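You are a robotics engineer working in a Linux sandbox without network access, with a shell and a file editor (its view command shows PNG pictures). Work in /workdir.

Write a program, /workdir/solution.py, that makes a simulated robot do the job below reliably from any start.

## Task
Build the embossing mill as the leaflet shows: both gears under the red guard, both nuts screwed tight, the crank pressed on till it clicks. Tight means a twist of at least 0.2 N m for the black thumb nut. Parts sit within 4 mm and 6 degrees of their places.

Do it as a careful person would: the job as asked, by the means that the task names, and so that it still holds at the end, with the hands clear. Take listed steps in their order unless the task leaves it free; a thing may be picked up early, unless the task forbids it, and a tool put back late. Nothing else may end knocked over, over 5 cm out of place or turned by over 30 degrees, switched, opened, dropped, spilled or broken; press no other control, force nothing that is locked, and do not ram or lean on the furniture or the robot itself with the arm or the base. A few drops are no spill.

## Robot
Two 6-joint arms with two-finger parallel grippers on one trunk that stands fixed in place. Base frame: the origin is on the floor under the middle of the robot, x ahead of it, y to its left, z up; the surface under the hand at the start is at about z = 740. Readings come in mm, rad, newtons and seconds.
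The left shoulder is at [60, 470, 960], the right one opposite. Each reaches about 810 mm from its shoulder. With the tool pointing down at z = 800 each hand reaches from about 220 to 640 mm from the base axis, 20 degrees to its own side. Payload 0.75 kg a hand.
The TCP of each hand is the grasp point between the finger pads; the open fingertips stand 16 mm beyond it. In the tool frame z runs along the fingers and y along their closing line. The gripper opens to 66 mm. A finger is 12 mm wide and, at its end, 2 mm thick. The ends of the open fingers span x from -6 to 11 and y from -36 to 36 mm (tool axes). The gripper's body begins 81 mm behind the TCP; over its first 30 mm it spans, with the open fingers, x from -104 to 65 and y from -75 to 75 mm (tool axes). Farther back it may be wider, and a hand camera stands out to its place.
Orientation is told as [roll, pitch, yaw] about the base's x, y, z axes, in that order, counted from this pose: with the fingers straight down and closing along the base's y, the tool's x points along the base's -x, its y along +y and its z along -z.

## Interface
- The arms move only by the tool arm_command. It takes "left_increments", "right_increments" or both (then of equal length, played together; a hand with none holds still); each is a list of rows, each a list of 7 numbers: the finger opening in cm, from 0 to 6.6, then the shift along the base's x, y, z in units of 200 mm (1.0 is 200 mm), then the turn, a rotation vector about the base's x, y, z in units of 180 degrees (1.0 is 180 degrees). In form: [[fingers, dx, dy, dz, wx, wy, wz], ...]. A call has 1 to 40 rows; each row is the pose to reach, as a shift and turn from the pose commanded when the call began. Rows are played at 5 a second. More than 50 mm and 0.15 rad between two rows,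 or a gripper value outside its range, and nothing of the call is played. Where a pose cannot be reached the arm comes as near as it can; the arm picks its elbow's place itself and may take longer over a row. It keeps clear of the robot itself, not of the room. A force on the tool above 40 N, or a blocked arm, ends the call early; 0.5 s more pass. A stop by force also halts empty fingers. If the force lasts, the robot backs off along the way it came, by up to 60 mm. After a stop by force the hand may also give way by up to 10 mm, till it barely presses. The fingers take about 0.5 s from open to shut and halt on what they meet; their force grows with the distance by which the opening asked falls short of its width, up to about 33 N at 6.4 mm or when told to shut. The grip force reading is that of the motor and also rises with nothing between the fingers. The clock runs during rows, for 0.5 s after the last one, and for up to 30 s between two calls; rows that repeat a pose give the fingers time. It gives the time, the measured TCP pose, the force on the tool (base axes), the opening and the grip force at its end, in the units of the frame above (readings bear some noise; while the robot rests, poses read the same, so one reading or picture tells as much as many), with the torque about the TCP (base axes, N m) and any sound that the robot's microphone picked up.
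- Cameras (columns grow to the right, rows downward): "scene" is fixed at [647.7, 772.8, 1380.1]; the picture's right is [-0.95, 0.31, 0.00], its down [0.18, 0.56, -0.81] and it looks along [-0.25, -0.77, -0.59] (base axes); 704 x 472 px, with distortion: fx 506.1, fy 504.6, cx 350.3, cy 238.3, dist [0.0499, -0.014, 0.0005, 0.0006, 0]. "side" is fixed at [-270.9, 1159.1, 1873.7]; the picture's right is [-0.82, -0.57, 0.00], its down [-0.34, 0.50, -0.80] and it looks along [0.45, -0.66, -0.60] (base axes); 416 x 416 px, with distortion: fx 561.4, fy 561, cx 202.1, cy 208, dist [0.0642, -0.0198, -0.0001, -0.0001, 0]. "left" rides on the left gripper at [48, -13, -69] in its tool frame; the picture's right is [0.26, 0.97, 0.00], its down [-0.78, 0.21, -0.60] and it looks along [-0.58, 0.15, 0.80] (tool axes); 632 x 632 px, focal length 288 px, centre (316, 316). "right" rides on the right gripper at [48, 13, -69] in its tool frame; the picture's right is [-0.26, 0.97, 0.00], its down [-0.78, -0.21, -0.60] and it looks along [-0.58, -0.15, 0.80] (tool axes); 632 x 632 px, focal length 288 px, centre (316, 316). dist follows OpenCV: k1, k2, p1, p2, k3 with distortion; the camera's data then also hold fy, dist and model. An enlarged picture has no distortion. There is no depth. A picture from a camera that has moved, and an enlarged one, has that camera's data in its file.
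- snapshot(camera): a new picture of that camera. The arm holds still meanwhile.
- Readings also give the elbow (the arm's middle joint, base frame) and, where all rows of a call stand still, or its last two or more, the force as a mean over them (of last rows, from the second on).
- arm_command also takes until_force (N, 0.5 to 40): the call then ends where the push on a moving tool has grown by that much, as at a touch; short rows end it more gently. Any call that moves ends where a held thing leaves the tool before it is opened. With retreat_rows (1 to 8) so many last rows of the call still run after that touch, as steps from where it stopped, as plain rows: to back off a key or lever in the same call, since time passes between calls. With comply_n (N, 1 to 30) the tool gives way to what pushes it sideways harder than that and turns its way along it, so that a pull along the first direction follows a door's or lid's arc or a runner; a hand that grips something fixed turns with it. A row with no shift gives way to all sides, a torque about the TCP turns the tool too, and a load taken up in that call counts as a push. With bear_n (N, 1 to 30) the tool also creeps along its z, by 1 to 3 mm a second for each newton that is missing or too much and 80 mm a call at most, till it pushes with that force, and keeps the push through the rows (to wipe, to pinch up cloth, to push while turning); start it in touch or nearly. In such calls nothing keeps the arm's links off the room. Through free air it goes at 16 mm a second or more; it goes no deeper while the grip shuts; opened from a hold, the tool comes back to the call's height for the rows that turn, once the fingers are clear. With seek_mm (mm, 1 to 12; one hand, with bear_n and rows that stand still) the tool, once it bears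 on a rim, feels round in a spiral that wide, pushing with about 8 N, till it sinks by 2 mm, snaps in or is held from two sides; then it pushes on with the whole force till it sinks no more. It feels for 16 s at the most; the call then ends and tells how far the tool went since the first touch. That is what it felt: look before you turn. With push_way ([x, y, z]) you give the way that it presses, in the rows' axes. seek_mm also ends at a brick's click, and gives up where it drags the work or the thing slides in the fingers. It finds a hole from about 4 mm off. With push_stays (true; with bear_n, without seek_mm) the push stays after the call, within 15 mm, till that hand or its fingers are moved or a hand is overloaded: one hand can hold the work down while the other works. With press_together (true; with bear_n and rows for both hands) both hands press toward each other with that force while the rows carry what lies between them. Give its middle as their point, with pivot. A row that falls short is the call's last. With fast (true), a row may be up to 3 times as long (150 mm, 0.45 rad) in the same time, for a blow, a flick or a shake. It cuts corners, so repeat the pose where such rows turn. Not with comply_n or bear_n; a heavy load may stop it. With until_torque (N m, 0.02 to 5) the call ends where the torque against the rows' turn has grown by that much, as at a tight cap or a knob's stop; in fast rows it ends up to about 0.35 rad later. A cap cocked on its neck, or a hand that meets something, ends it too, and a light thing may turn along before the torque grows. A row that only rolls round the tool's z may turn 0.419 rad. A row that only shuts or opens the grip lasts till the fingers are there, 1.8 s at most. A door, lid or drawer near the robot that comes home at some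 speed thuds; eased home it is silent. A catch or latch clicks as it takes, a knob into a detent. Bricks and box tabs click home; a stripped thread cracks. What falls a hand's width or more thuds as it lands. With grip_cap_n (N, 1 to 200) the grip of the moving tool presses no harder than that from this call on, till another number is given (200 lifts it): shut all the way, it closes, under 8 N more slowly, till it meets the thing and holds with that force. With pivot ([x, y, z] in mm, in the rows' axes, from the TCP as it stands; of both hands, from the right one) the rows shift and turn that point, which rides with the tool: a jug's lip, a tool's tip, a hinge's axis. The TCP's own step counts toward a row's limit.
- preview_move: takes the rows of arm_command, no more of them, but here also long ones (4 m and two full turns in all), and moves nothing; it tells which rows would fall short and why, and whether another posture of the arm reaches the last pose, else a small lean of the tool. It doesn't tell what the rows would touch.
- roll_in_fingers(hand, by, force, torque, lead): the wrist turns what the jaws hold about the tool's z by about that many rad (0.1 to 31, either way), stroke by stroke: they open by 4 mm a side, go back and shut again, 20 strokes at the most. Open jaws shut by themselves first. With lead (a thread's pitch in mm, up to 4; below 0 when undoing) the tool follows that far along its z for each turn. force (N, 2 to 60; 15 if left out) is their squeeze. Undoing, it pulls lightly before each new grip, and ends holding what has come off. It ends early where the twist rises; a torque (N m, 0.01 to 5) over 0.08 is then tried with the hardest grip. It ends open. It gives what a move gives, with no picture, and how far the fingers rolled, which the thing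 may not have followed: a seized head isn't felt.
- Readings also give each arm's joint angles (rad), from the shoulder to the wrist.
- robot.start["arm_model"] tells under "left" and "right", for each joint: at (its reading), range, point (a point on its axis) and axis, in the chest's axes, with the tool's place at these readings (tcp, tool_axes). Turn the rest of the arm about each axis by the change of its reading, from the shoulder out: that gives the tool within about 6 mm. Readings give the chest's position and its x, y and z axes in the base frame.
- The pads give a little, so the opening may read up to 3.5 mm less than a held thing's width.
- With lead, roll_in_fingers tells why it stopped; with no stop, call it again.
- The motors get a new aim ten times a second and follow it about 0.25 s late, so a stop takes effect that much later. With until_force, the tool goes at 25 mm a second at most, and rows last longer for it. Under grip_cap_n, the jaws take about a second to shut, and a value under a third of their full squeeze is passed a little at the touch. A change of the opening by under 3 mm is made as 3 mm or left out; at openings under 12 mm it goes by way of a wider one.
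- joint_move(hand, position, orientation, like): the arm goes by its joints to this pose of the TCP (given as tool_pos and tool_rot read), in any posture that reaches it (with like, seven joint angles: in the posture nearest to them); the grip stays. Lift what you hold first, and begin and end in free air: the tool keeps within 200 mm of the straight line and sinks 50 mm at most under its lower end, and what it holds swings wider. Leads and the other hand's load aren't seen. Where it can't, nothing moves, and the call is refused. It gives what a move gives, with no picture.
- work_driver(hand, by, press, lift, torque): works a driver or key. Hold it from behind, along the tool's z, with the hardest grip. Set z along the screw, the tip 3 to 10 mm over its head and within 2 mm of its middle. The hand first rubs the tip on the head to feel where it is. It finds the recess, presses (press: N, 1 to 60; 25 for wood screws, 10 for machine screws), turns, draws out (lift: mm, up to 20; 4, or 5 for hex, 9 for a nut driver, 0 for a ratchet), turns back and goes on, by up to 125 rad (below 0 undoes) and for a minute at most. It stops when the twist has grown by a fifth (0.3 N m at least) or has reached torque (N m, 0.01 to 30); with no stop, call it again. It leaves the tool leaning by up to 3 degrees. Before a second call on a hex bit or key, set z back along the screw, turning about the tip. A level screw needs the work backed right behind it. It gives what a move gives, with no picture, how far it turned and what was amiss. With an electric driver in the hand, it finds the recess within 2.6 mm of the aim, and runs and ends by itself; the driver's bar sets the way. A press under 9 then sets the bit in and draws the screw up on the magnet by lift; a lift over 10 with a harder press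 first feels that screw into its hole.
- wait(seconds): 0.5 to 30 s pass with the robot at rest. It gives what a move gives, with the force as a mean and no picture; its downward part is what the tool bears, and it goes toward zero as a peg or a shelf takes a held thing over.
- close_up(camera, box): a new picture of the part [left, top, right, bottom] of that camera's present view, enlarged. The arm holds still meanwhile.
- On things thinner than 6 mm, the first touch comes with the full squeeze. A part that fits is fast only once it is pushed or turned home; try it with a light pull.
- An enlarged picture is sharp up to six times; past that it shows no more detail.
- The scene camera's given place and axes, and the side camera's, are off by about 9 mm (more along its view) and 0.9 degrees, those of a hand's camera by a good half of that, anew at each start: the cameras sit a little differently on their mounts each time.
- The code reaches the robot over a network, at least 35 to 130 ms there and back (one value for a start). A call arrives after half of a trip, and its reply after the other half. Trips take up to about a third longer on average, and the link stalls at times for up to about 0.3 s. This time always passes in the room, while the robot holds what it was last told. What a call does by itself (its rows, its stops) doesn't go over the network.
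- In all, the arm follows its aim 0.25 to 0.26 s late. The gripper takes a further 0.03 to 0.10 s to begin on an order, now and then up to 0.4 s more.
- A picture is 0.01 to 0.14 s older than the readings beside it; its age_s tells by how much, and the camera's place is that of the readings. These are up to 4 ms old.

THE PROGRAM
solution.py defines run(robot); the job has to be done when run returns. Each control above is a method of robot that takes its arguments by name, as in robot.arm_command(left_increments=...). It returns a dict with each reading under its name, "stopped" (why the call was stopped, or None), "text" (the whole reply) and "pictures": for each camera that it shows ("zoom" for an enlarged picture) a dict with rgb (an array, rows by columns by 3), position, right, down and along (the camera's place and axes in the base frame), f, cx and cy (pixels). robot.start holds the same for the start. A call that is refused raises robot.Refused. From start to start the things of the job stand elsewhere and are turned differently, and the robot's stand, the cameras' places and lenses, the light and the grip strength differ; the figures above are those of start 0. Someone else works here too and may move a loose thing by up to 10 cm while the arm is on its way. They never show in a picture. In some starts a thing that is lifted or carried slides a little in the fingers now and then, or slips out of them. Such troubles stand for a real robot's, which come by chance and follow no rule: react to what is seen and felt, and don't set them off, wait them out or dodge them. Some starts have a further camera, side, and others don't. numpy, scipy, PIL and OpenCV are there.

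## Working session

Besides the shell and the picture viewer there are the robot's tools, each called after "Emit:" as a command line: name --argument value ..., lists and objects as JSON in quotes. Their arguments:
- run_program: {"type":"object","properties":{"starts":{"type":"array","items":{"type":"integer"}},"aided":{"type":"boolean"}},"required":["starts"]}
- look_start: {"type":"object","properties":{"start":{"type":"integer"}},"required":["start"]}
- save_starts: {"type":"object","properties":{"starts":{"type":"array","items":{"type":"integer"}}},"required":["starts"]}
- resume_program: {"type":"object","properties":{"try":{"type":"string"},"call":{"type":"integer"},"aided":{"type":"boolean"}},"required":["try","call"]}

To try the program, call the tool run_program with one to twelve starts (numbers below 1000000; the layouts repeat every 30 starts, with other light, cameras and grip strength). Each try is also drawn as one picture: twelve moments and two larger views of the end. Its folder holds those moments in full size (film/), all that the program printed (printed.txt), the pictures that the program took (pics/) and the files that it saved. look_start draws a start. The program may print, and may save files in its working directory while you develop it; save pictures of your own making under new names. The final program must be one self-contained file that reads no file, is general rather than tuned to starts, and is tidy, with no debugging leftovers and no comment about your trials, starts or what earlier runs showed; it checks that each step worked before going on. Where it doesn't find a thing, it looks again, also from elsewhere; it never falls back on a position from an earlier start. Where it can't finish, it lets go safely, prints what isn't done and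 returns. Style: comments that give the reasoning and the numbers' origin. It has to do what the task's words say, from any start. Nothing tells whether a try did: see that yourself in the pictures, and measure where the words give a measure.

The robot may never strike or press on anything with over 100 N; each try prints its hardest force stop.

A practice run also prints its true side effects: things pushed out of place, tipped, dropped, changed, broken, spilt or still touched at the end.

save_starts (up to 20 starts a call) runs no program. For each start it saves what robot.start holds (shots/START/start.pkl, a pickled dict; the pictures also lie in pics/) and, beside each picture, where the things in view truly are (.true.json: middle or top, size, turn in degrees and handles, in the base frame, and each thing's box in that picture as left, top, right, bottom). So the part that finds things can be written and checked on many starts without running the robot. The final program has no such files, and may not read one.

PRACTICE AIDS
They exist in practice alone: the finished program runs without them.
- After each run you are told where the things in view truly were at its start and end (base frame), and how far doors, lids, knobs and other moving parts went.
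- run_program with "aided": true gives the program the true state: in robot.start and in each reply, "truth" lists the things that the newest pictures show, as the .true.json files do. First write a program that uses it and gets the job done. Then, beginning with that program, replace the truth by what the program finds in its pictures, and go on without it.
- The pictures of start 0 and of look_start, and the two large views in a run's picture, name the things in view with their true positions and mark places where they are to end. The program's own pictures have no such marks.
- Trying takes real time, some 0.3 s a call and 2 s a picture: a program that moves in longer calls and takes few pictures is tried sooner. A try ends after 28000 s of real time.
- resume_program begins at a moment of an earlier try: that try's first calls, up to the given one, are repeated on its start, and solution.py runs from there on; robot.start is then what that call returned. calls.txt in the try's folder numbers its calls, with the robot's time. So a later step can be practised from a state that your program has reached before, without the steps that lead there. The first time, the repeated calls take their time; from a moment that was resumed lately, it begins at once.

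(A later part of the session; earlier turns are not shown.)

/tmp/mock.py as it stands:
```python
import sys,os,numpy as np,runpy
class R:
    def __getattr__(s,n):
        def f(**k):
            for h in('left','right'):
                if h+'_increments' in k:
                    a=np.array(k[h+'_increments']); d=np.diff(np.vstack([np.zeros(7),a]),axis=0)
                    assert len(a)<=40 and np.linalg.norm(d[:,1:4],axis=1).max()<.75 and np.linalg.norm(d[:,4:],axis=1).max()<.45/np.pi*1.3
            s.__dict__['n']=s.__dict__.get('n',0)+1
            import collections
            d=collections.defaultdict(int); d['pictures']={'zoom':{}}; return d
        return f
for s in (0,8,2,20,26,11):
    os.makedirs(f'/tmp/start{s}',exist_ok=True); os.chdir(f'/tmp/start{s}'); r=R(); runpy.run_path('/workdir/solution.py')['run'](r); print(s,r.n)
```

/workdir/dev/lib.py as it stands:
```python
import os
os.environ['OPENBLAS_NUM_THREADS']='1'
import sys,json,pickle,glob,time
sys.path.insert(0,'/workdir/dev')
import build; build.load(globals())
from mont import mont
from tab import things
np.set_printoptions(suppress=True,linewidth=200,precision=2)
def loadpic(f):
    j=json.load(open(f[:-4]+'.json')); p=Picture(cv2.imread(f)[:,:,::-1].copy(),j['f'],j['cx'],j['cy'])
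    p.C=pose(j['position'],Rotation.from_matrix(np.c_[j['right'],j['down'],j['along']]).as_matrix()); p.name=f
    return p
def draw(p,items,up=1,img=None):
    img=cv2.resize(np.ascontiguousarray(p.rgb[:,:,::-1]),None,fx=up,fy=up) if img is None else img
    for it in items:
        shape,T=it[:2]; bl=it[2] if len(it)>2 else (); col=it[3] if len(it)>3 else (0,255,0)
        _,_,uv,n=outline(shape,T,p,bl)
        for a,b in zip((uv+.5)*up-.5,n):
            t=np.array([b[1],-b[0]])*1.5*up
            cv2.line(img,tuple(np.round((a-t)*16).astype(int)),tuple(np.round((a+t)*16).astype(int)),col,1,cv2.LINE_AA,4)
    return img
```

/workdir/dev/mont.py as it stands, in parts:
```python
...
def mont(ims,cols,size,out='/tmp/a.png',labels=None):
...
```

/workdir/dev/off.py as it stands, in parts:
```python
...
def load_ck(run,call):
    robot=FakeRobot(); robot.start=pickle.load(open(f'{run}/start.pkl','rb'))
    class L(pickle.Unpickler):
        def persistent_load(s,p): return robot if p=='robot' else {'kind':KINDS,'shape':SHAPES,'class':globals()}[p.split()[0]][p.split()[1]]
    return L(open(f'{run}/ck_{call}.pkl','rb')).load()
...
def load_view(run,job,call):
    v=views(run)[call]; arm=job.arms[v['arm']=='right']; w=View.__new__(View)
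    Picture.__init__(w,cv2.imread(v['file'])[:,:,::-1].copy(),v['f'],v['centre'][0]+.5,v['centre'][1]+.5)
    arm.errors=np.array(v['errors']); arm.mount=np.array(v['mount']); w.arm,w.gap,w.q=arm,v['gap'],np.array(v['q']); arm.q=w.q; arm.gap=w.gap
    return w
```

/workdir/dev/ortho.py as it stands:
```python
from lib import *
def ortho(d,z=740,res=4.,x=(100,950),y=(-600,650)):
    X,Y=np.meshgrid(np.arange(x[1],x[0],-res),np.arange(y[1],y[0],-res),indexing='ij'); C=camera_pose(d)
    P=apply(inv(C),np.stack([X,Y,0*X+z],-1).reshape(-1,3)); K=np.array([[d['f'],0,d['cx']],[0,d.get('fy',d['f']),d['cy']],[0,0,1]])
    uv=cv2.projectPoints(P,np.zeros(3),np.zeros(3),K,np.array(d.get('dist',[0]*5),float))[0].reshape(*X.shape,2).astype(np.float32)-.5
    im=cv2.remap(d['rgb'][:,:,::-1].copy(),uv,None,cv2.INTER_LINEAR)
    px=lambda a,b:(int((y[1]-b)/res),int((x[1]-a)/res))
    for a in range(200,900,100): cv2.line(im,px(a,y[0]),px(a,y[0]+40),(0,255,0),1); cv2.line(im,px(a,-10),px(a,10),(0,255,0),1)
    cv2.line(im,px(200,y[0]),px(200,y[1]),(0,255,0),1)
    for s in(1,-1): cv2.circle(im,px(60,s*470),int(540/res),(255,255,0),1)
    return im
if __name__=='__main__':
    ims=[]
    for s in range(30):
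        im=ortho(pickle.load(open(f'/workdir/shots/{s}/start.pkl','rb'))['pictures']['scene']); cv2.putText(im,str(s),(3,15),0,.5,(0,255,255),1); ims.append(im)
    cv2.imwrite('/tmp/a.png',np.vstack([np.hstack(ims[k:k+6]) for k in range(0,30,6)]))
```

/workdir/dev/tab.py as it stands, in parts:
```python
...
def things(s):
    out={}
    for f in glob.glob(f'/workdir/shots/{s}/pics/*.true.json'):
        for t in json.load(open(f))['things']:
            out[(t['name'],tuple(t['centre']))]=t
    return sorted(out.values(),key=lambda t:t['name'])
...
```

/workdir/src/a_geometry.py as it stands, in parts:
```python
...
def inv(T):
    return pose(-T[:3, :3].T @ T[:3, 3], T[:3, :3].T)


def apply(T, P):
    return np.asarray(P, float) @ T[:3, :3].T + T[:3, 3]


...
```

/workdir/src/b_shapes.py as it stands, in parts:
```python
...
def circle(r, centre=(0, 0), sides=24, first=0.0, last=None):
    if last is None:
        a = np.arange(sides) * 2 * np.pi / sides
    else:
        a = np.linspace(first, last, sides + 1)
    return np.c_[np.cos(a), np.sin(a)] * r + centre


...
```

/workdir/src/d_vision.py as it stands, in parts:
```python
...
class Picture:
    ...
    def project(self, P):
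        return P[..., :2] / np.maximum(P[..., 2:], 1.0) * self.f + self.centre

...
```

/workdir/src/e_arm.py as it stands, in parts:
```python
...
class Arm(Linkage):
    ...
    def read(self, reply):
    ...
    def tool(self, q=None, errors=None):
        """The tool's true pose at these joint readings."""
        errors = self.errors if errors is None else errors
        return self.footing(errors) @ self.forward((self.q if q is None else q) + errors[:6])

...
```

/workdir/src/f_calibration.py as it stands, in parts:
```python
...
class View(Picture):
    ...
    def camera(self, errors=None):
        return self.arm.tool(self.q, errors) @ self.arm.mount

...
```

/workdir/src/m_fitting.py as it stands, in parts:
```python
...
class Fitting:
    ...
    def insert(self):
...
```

View /tmp/a.png

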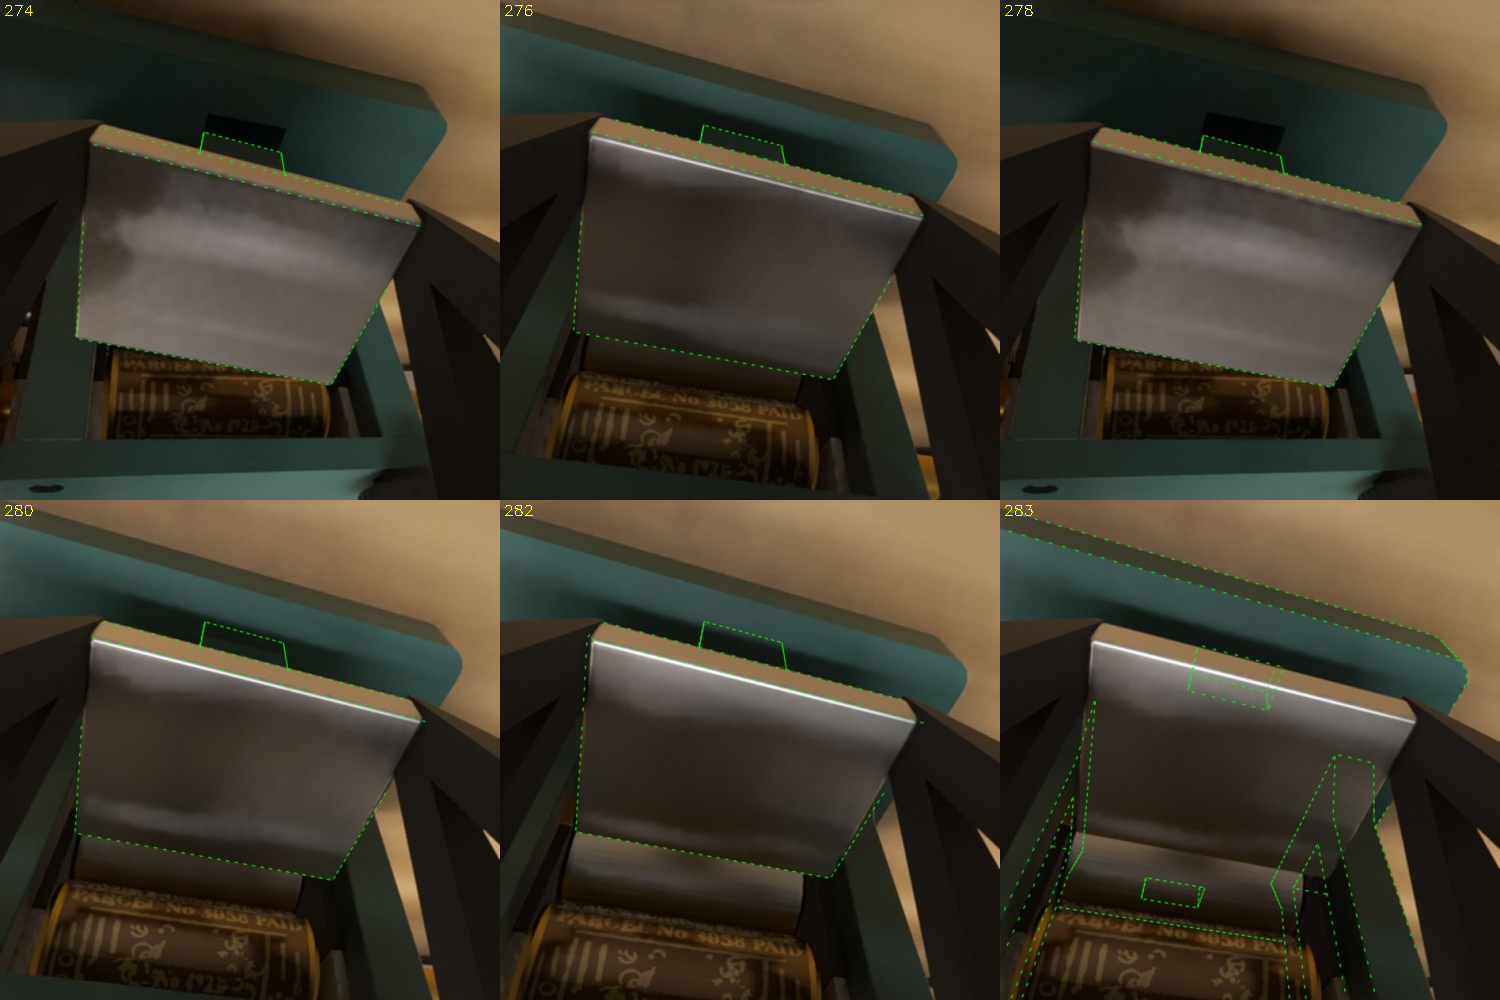

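```bash
cd /workdir; grep -h "FIXTURES" runs/029_*/log.txt | sed -E 's/ +/ /g; s/\.[0-9]//g'; awk '$1>=104 && $1<=233' runs/029_start62/log.txt | grep -E "pull|PLACE|SAID|gap" | sed -E 's/ +/ /g' | cut -c1-135; awk '$1>=500 && $1<=535' runs/029_start62/log.txt | grep -E "STROKE|SAID|settle|TWIST|see" | sed -E 's/ +/ /g' | cut -c1-150;  awk '$1>=505 && $1<=517' runs/029_start70/log.txt | grep -E "STROKE|SAID|settle|TWIST|see" | sed -E 's/ +/ /g' | cut -c1-150
```

```text
145 FIXTURES [ 343 -411 596 -480 665 -228 412 -159] [403 396 409 136 671 142 665 402] [613 265 661 265 661 357 613 357] [ 719 -307 747 -307 747 121 719 121] [290 20 -1] 
104 FIXTURES [359 393 359 131 619 131 619 393] [ 368 -193 372 -454 633 -450 629 -188] [561 225 605 225 605 375 561 375] [ 661 -263 693 -263 693 163 661 163] [290 10 -1] 
105 FIXTURES [ 374 -428 629 -461 664 -204 408 -170] [418 392 431 129 691 143 677 405] [629 237 681 237 681 347 629 347] [ 631 384 724 -224 812 -211 719 397] [282 20 -1] 
113 FIXTURES [404 399 407 137 671 140 668 403] [ 433 -427 695 -427 695 -165 433 -165] [613 231 667 231 667 383 613 383] [ 725 -197 753 -197 753 235 725 235] [290 20 -1] 
104 PLACE [483.8 -17.6 90.6] 821.96 
104 pull right [-44.0 0.0] [-9.7 2.6] 22 22 13.4 11.25 
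111 gap 13.9 13.4 
112 pulled [-3.3 1.4 0.1] [11.7 -6.0 0.3] 13.9 [446.0 -9.2 76.9] 
114 pulled [-4.5 2.1 0.4] [20.5 5.2 0.1] 13.9 [410.1 -5.0 64.4] 
116 pulled [-8.0 3.7 0.2] [16.3 -3.6 0.0] 13.9 [373.0 -2.6 53.3] 
118 pulled [-9.5 3.2 -0.6] [19.1 -1.2 0.1] 14.0 [337.9 -2.2 43.5] 
120 pulled [-3.1 0.4 0.1] [14.2 -4.3 1.3] 14.0 [331.2 -6.2 40.5] 
125 PLACE [337.8 -9.5 41.0] 508.77 
125 pull right [44.0 0.0] [-2.6 -9.7] 18 18 47.8 11.25 
130 gap 48.5 47.8 
131 pulled [-4.8 -1.5 -0.5] [13.0 23.0 -0.1] 48.5 [320.4 -51.4 31.0] 
133 pulled [-4.4 -0.8 -0.4] [ 7.7 17.2 0.2] 48.5 [309.8 -88.3 17.7] 
135 pulled [-2.1 -3.7 -0.7] [ 6.6 17.6 -0.8] 48.5 [ 300.7 -123.6 2.3] 
137 pulled [-0.9 -3.4 -1.0] [ 2.7 12.6 0.1] 48.5 [ 297.2 -142.3 -6.8] 
142 PLACE [ 300.4 -140.6 -5.3] 446.49 
142 pull right [44.0 0.0] [-7.1 -7.1] 4 4 47.8 0.0 
147 gap 48.5 47.8 
148 pulled [-5.2 -1.3 -0.7] [12.6 10.3 -0.5] 48.5 [ 273.6 -161.0 -16.0] 
153 PLACE [ 279.0 -160.1 -16.4] 427.32 
153 pull right [-44.0 0.0] [5.0 8.7] 20 20 47.8 11.25 
158 gap 48.5 47.8 
159 SAID arm_command stopped in row 3 (right hand): the force on the tool passed its limit at 40 N (the readings are from after the sto
159 pulled [21.4 31.5 1.5] [10.9 20.4 0.2] 48.5 [ 300.2 -126.1 -29.6] stopped in row 3 (right hand): the force on the tool passed its l
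164 PLACE [ 282.6 -152.7 -19.2] 410.1 
164 pull right [-44.0 0.0] [5.0 8.7] 19 19 47.8 11.25 
170 gap 48.5 47.8 
171 SAID arm_command stopped in row 3 (right hand): the force on the tool passed its limit at 40 N (the readings are from after the sto
171 pulled [21.2 34.6 -2.9] [12.5 22.4 0.3] 48.5 [ 303.2 -118.5 -32.5] stopped in row 3 (right hand): the force on the tool passed its 
176 PLACE [ 285.0 -146.2 -21.3] 395.99 
176 pull right [-44.0 0.0] [5.0 8.7] 18 18 47.8 11.25 
181 gap 48.5 47.8 
182 pulled [ 5.2 3.3 -0.8] [-12.6 -16.0 -0.9] 48.5 [ 305.1 -111.9 -34.7] 
184 pulled [5.6 3.6 0.4] [-12.7 -18.1 -0.1] 48.5 [318.9 -79.2 -46.5] 
186 SAID arm_command stopped in row 3 (right hand): the force on the tool passed its limit at 40 N (the readings are from after the sto
186 pulled [20.9 34.1 1.1] [10.5 19.9 -0.2] 48.5 [330.6 -46.0 -58.2] stopped in row 3 (right hand): the force on the tool passed its li
191 PLACE [315.4 -76.4 -48.9] 233.6 
191 pull right [44.0 0.0] [-8.7 -5.0] 8 8 47.8 0.0 
197 gap 48.5 47.8 
198 pulled [-5.7 -1.2 -4.5] [20.2 13.4 2.1] 48.5 [282.5 -94.3 -65.0] 
200 pulled [-4.0 -1.7 -4.0] [19.1 13.9 0.7] 48.5 [ 268.1 -106.1 -73.0] 
205 PLACE [ 272.2 -104.7 -71.5] 180.7 
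205 pull right [-44.0 0.0] [5.0 8.7] 8 8 47.8 0.0 
210 gap 48.5 47.8 
211 SAID arm_command stopped in row 4 (right hand): the force on the tool passed its limit at 40 N (the readings are from after the sto
211 pulled [19.2 31.4 -0.0] [ 9.4 19.3 0.9] 48.5 [290.4 -63.0 -80.9] stopped in row 4 (right hand): the force on the tool passed its li
216 PLACE [276.4 -93.8 -75.5] 155.38 
216 pull left [-44.0 0.0] [2.6 9.7] 11 11 47.8 11.25 
223 gap 48.5 47.8 
224 pulled [ 2.6 4.0 -0.6] [ 1.6 -24.6 0.0] 48.5 [284.6 -48.0 -81.6] 
226 pulled [ 1.8 3.6 -1.1] [ -3.5 -14.1 0.6] 48.5 [290.7 -4.7 -86.5] 
228 pulled [ 0.8 2.5 -0.8] [ -1.0 -18.0 -0.7] 48.5 [290.0 0.4 -87.5] 
233 PLACE [288.5 -3.3 -87.4] 22.43 
501 STROKE 5.63 5.19 24.8 0.01 [ 9.3 -17.6 -1.1] [-0.2 0.9 18.9] 
504 see nut 0.54 174 [-0.7 -0.1 -0.2] [-0.7 0.2 0.5] [308.1 -45.3 858.9] #205
506 STROKE 4.64 5.19 24.8 -0.02 [-0.6 1.6 -0.8] [ 1.5 0.3 15.0] 
509 see nut 0.58 174 [-0.6 0.0 -0.1] [-0.9 0.0 0.4] [308.2 -45.2 858.0] #206
511 STROKE 3.68 5.2 24.8 0.01 [ 3.2 -6.8 0.1] [ 1.0 1.1 14.7] 
514 see nut 0.55 174 [-0.7 -0.1 0.3] [-0.5 0.6 0.4] [308.1 -45.3 857.5] #207
516 STROKE 3.18 5.19 24.8 0.08 [ 10.1 -21.6 0.0] [ 2.0 0.0 14.6] 
519 see nut 0.57 174 [-0.7 0.1 -0.6] [-0.6 0.3 0.3] [308.1 -45.1 856.1] #208
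521 STROKE 1.79 5.2 25.0 -0.05 [-2.8 7.9 -3.2] [ 1.5 0.5 14.8] 
524 see nut 0.56 174 [-0.8 -0.1 0.4] [-0.6 0.6 -0.7] [308.0 -45.3 855.6] #209
526 STROKE 1.34 5.19 25.0 -0.03 [-5.1 9.8 -3.0] [ 2.2 0.9 14.1] 
529 see nut 0.55 174 [-0.8 0.2 -0.1] [-0.5 0.7 0.4] [308.0 -45.1 854.7] #210
531 SAID arm_command stopped in row 13 (left hand): the force on the tool passed its limit at 40 N (the readings are from after the stop); the command
531 STROKE 0.44 4.37 14.2 0.03 [-5.3 14.1 -3.5] [-16.2 0.1 19.8] stopped in row 13 (left hand): the force on the tool passed its limit 
535 see nut 0.59 174 [-0.2 0.0 0.7] [-0.1 0.5 0.2] [308.6 -45.2 855.0] #211
505 see nut 0.54 172 [-0.3 0.5 0.0] [-0.0 -0.8 0.2] [301.3 -49.5 855.7] #197
506 settle [-0.4 0.7 -2.0] [ 0.1 -0.0 -0.2] [-0.7 1.6 -9.7 1.7 6.2 1.9] 
508 STROKE 1.39 5.19 24.8 0.05 [-10.0 19.9 -4.9] [ 2.0 -2.2 18.9] 
511 see nut 0.54 172 [-0.4 0.5 0.1] [-0.1 -0.7 0.3] [301.2 -49.6 855.0] #198
513 SAID arm_command stopped in row 14 (left hand): the force on the tool passed its limit at 40 N (the readings are from after the stop); the command
513 STROKE 0.69 4.41 16.7 0.01 [-2.2 7.1 -0.2] [-12.6 -1.7 15.4] stopped in row 14 (left hand): the force on the tool passed its limit 
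517 see nut 0.55 173 [-0.0 0.3 0.5] [ 0.0 0.7 -0.2] [301.6 -49.8 854.8] #199
```

```bash
cd /workdir; cat runs/029_*/log.txt | awk '$2=="base"{b=int($3*20)/20; h[b]++} $2=="local"{b=int($3*20)/20; l[b]++} END{for(k in h) print k,h[k],l[k]}' | sort -n | tr '\n' ';'; cat > /tmp/t.py <<'E'
exec(open('/workdir/dev/off.py').read())
run='runs/029_start60'; job=load_ck(run,816); ims=[]
for c in (827,830,836):
    v=load_view(run,job,c); C=v.camera(); img=np.ascontiguousarray(v.rgb[:,:,::-1]); img=cv2.convertScaleAbs(img,alpha=2.2); print(c,C[:3,3],v.arm.tool()[:3,2])
    for (x,z),col in (((175,845),(0,255,0)),((175,740),(0,0,255))):
        P=apply(inv(C),np.c_[np.full(80,x),np.linspace(-150,200,80),np.full(80,z)]); P=P[P[:,2]>5]
        for u in v.project(P): cv2.circle(img,tuple(u.round().astype(int)),2,col,-1)
    ims.append(img)
for s in (0,7,13): ims.append(cv2.imread(glob.glob(f'shots/{s}/pics/*scene.png')[0])[80:330,330:640])
mont(ims,3,500)
E
python3 /tmp/t.py
```

```text
0.15 2 2;0.2 1 1;0.25 1 ;0.35 2 3;0.4 4 1;0.45 2 3;0.5 1 13;0.55 9 44;0.6 27 65;0.65 79 81;0.7 74 15;0.75 42 6;0.8 9 10;0.85 7 17;827 [145.78  -3.54 904.94] [ 0.19  0.01 -0.98]
830 [150.45 -21.05 867.96] [ 0.4   0.17 -0.9 ]
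836 [150.31 -19.12 869.  ] [ 0.38  0.16 -0.91]
```

View /tmp/a.png

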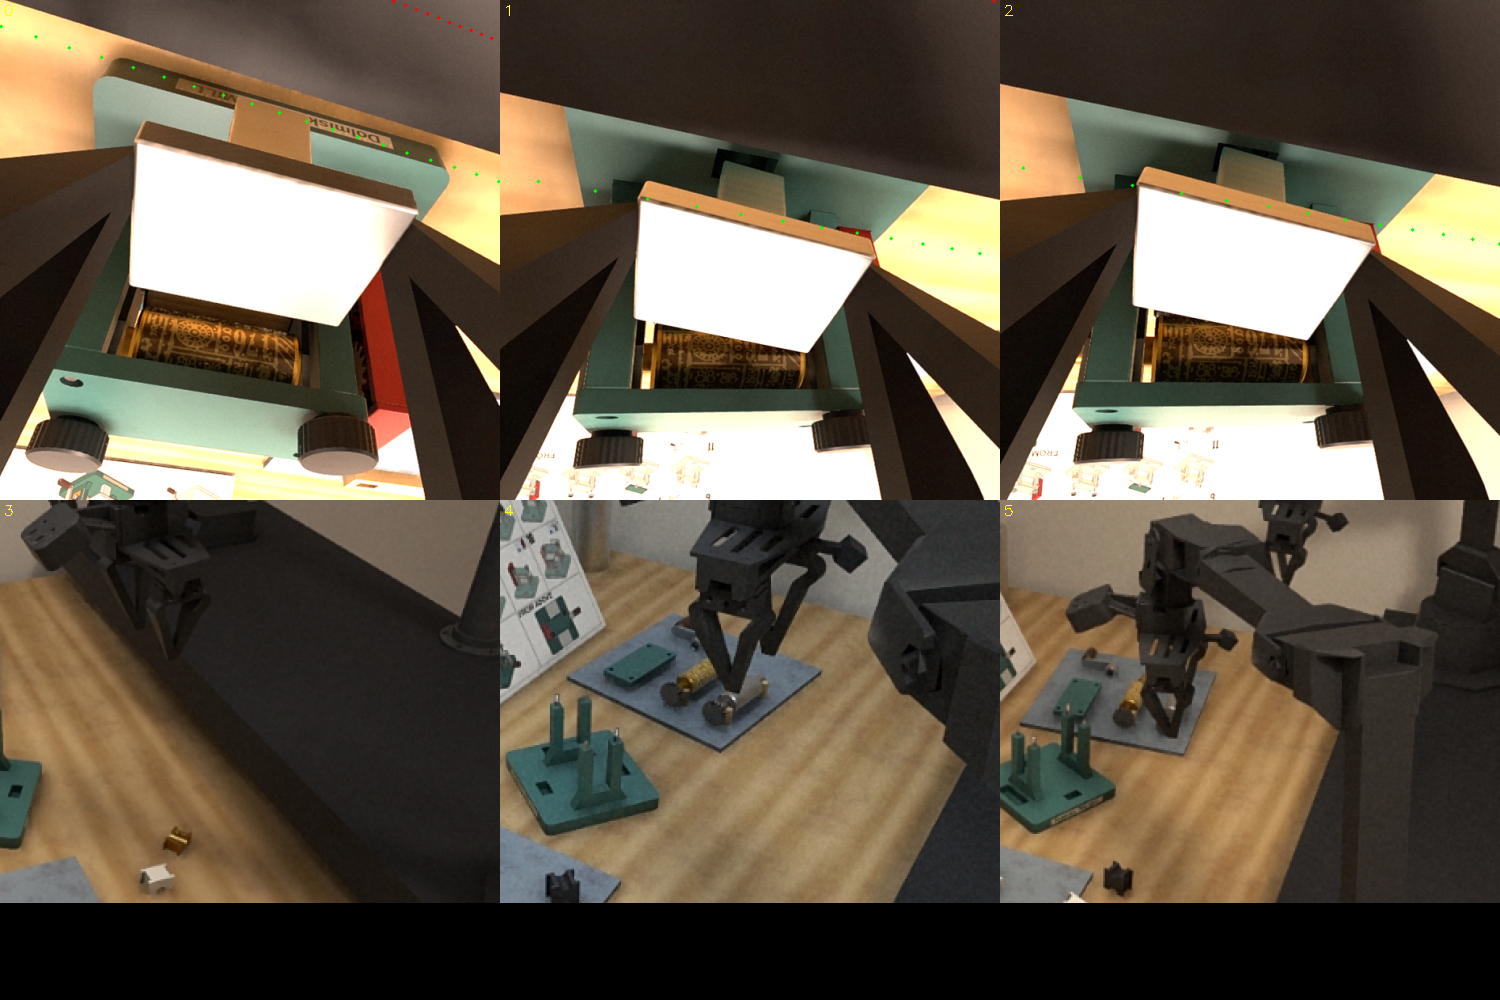

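```bash
cd /workdir; cat dev/tab.py | head -20; cat dev/pl2.py | head -40; cat dev/mock.py | head -30; python3 - <<'E'
import sys; sys.path.insert(0,'/workdir/dev')
from tab import things
import numpy as np
far={}
for s in range(30):
    T=things(s); T=T.values() if isinstance(T,dict) else T
    for t in T:
        for u in (t if isinstance(t,list) else [t]):
            c=u['centre']; d=min(np.hypot(c[0]-60,c[1]-470),np.hypot(c[0]-60,c[1]+470))
            far.setdefault(u['name'],[]).append((int(d),s,u.get('tilt')))
for k,v in far.items(): print(k,sorted(v,reverse=True)[:9])
E
```

```text
import json,glob,pickle,collections
def things(s):
    out={}
    for f in glob.glob(f'/workdir/shots/{s}/pics/*.true.json'):
        for t in json.load(open(f))['things']:
            out[(t['name'],tuple(t['centre']))]=t
    return sorted(out.values(),key=lambda t:t['name'])
if __name__=='__main__':
    by=collections.defaultdict(list)
    keys=set()
    for s in range(30):
        for t in things(s):
            by[t['name']].append((s,t)); keys|=set(t)
    print(keys)
    for n,l in by.items():
        print(n,l[0][1]['size'],len(l))
        print('  '+' | '.join(f"{s}:{int(t['centre'][0])},{int(t['centre'][1])},{int(t['centre'][2])} y{int(t['yaw'])}"+(f" t{t['tilt']}" if t['tilt'] else '') for s,t in l))
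    for s in range(30):
        d=pickle.load(open(f'/workdir/shots/{s}/start.pkl','rb'))
        print(s,d['left_tool_pos'],d['left_tool_rot'],d['right_tool_pos'],d['right_tool_rot'],d['chest position'],list(d['pictures']))
from pl1 import *
import ortho
def mats(s):
    d=pickle.load(open(f'/workdir/shots/{s}/start.pkl','rb')); out=[]
    st=[t for t in things(s) if 'steel' in t['name']][0]; 
    return [Thing(MAT,pose((*st['centre'][:2],740),rot_z(st['yaw']*DEG+np.pi)))]
MAT=Shape([box((-35,205),(-175,85),(0,8))],(),50)
for s in range(30):
    r=Rb(); r.start=pickle.load(open(f'/workdir/shots/{s}/start.pkl','rb')); arms=[Arm(r,h) for h in('left','right')]
    th=[Thing(SHAPES[k],T,KINDS[k]) for k,T in map(truth_pose,things(s))]
    base=[t for t in th if t.kind.name=='base'][0]; th.remove(base); place=np.r_[base.T[:2,3],np.arctan2(base.T[1,0],base.T[0,0])]
    g=Ground([Thing(base.shape,pose((*WORKPLACE[:2],740),rot_z(WORKPLACE[2])))]); n=len(th); th=[t for t in th if g.room(t.corners()[:,:2]).min()>45]
    ground=Ground(th+mats(s)); out=[]; t0=time.time()
    for k in range(12):
        if misplacement(place)<45: break
        pl=plan_pulls(place,arms,ground)
        if not pl: out.append('none'); break
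        left,pin,step,cnt=pl[0]
        for _ in range(cnt): place=dragged(place,pin,step)
        out.append(int(cnt))
    print(s,'clear',n-len(th),out,place*[1,1,57.3],round(time.time()-t0,1))
import sys,os,pickle,numpy as np
s=sys.argv[1]; os.makedirs(f'/tmp/m_start{s}',exist_ok=True); os.chdir(f'/tmp/m_start{s}'); sys.path.insert(0,'/workdir')
import solution as S
class R:
    class Refused(Exception): pass
    start=pickle.load(open(f'/workdir/shots/{s}/start.pkl','rb')); n=0
    L={h:S.Linkage(h,start) for h,start in(('left',start),('right',start))}; T={}
    def rep(s):
        r=dict(s.start)
        for h,T in s.T.items(): r[h+'_joint angles']=list(np.insert(s.L[h].inverse(T),2,0))
        return r
    def joint_move(s,hand,position,orientation,**k): s.T[hand]=S.pose(position,S.Rotation.from_euler('xyz',orientation).as_matrix()@S.DOWN); return s.rep()
    def arm_command(s,fast=False,**k):
        for h in s.L:
            rows=k.get(h+'_increments')
            if rows:
                assert len(rows)<=40; P=s.T[h]; s.n+=len(rows)+2.5
                for r in rows:
                    N=S.nudge(s.T[h],np.r_[np.array(r[1:4])*200,np.array(r[4:])*np.pi]); d=S.change(P,N); P=N
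                    assert S.norm(d[:3])<=50*(3 if fast else 1) and S.norm(d[3:])<=.15*(3 if fast else 1),d
                s.T[h]=P
        return s.rep()
    def close_up(s,camera,box): return dict(pictures=dict(zoom=s.start['pictures'][camera]))
    def snapshot(s,camera): return s.rep()
    def wait(s,seconds): return s.rep()
r=R(); S.run(r); print('ok sim s',r.n/5)
black spacer bearing [(676, 25, 22), (675, 6, 90), (670, 19, 22), (645, 5, 0), (642, 20, 0), (634, 17, 0), (632, 29, 90), (613, 10, 22), (610, 26, 0)]
black thumb nut [(691, 24, 38), (656, 19, 36), (645, 28, 39), (641, 18, 18), (630, 23, 0), (623, 16, 34), (619, 15, 0), (611, 0, 0), (607, 12, 0)]
bronze bearing [(699, 20, 24), (673, 22, 28), (651, 9, 0), (626, 12, 0), (618, 26, 20), (611, 19, 0), (607, 5, 0), (585, 14, 0), (583, 11, 0)]
crank [(568, 10, 90), (566, 12, 90), (563, 17, 90), (558, 24, 90), (556, 4, 90), (554, 6, 90), (554, 1, 90), (551, 14, 90), (550, 7, 90)]
engraved brass roller [(526, 29, 90), (520, 16, 90), (518, 14, 90), (518, 10, 90), (517, 7, 90), (513, 12, 90), (507, 11, 90), (507, 4, 90), (493, 24, 90)]
feed table [(727, 12, 73), (717, 19, 71), (697, 19, 0), (696, 29, 0), (692, 4, 71), (688, 6, 71), (686, 22, 73), (678, 25, 71), (673, 7, 73)]
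gear guard [(719, 3, 90), (707, 21, 0), (688, 11, 90), (687, 23, 90), (687, 5, 0), (677, 4, 90), (669, 14, 80), (665, 13, 90), (662, 27, 0)]
mill base [(693, 6, 0), (682, 27, 0), (678, 11, 0), (675, 7, 0), (674, 14, 0), (672, 23, 0), (672, 22, 0), (665, 13, 0), (664, 12, 0)]
plain steel roller [(483, 29, 90), (472, 16, 90), (467, 14, 90), (467, 7, 90), (461, 10, 90), (456, 11, 90), (455, 12, 90), (452, 4, 90), (443, 25, 90)]
top plate [(607, 29, 0), (606, 10, 0), (604, 16, 0), (603, 14, 0), (602, 7, 0), (600, 12, 0), (595, 4, 0), (593, 11, 0), (582, 24, 0)]
white top bearing [(655, 0, 0), (642, 23, 90), (634, 19, 90), (620, 24, 0), (581, 7, 0), (578, 18, 0), (565, 29, 0), (563, 6, 0), (557, 21, 0)]
```

```bash
cd /workdir; cat dev/pl1.py | head -50; python3 - <<'E'
import sys; sys.path.insert(0,'/workdir/dev')
from tab import things
for s in range(30):
    for t in things(s):
        if t['name'] in('feed table','gear guard') and t['tilt']>0: print(s,t['name'][:5],t['centre'],t['yaw'],t['tilt'],t['foot_top_z'],t['size'],end=' | ')
E
```

```text
import time; t0=time.time()
from lib import *
print('load',time.time()-t0,{k:len(v.grips) for k,v in KINDS.items()},len(HAND_SLACK))
NAMES={'mill base':'base','bronze bearing':'bronze','black spacer bearing':'spacer','white top bearing':'white','plain steel roller':'steel','engraved brass roller':'brass','top plate':'plate','feed table':'table','gear guard':'guard','black thumb nut':'nut','crank':'crank'}
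def truth_pose(t):
    k=NAMES[t['name']]; S=SHAPES[k]; y=t['yaw']*DEG; R=rot_z(y)
    if k in('steel','brass'): R=rot_z(y+np.pi/2)
    if k=='crank': R=rot_z(y-np.pi/2)@rot_x(np.pi/2)
    return k,pose(np.array(t['centre'])-R@S.middle,R)
class Rb: pass
if __name__=='__main__':
  for s in map(int,sys.argv[1:]):
    r=Rb(); r.start=pickle.load(open(f'/workdir/shots/{s}/start.pkl','rb')); arms=[Arm(r,h) for h in('left','right')]
    th=[]
    for t in things(s):
        k,T=truth_pose(t); th.append(Thing(SHAPES[k],T,KINDS[k]))
    base=[t for t in th if t.kind.name=='base'][0]; base.T=pose((285,25,740),rot_z(-np.pi/2))
    for seat in leaflet():
        t0=time.time(); t=[t for t in th if t.kind is seat.kind and t.fitted is None][0]; st=plan(arms,t,seat,base.T,th)
        if st: T=t.T@t.kind.grips[st.grip]; print(s,seat.kind.name,t.centre().round(),round(st.cost,2),st.arm.name,st.final,'tilt',round(np.arccos(-T[2,2])/DEG),t.kind.widths[st.grip],st.goal[:3,3].round(),round(time.time()-t0,2))
        else: print(s,seat.kind.name,t.centre().round(),None,round(time.time()-t0,2))
        t.fitted=seat.T; t.T=base.T@seat.T
2 feed  [664.0, 358.0, 755.0] 97.0 73 [725.0, 784.0] [58.0, 44.0, 60.0] | 3 gear  [665.0, 80.0, 749.0] -143.0 90 [740.0, 759.0] [19.0, 50.0, 99.0] | 4 feed  [727.0, 284.0, 760.0] 11.0 71 [723.0, 798.0] [58.0, 44.0, 60.0] | 4 gear  [687.0, 214.0, 754.0] 155.0 90 [740.0, 767.0] [19.0, 50.0, 99.0] | 6 feed  [719.0, 272.0, 760.0] -154.0 71 [723.0, 798.0] [58.0, 44.0, 60.0] | 7 feed  [725.0, 364.0, 755.0] 81.0 73 [725.0, 784.0] [58.0, 44.0, 60.0] | 8 feed  [546.0, 439.0, 755.0] 10.0 73 [725.0, 784.0] [58.0, 44.0, 60.0] | 8 gear  [592.0, 217.0, 765.0] 105.0 81 [748.0, 782.0] [19.0, 50.0, 99.0] | 9 feed  [680.0, 233.0, 760.0] -22.0 71 [723.0, 798.0] [58.0, 44.0, 60.0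] | 10 feed  [656.0, 442.0, 755.0] -173.0 73 [725.0, 784.0] [58.0, 44.0, 60.0] | 11 gear  [707.0, 235.0, 749.0] -109.0 90 [740.0, 759.0] [19.0, 50.0, 99.0] | 12 feed  [647.0, 381.0, 755.0] 0.0 73 [725.0, 784.0] [58.0, 44.0, 60.0] | 12 feed  [763.0, 282.0, 755.0] -81.0 73 [725.0, 784.0] [58.0, 44.0, 60.0] | 13 gear  [627.0, 122.0, 754.0] 68.0 90 [740.0, 767.0] [19.0, 50.0, 99.0] | 14 gear  [605.0, 81.0, 759.0] 90.0 80 [740.0, 778.0] [19.0, 50.0, 99.0] | 16 feed  [515.0, 453.0, 755.0] -21.0 73 [725.0, 784.0] [58.0, 44.0, 60.0] | 16 gear  [590.0, 155.0, 765.0] -103.0 90 [748.0, 782.0] [19.0, 50.0, 99.0] | 19 feed  [714.0, 176.0, 760.0] -168.0 71 [723.0, 798.0] [58.0, 44.0, 60.0] | 20 gear  [401.0, 52.0, 757.0] -142.0 90 [748.0, 767.0] [19.0, 50.0, 99.0] | 22 feed  [724.0, 296.0, 755.0] -77.0 73 [725.0, 784.0] [58.0, 44.0, 60.0] | 23 gear  [733.0, 329.0, 765.0] 79.0 90 [740.0, 790.0] [19.0, 50.0, 99.0] | 25 feed  [713.0, 284.0, 760.0] -28.0 71 [723.0, 798.0] [58.0, 44.0, 60.0] | 26 feed  [571.0, 441.0, 760.0] 87.0 71 [723.0, 798.0] [58.0, 44.0, 60.0] | 28 feed  [672.0, 341.0, 760.0] -18.0 71 [723.0, 798.0] [58.0, 44.0, 60.0] | 28 feed  [670.0, 242.0, 760.0] -154.0 71 [723.0, 798.0] [58.0, 44.0, 60.0] | 29 feed  [708.0, 438.0, 760.0] 73.0 71 [723.0, 798.0] [58.0, 44.0, 60.0] | 
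```

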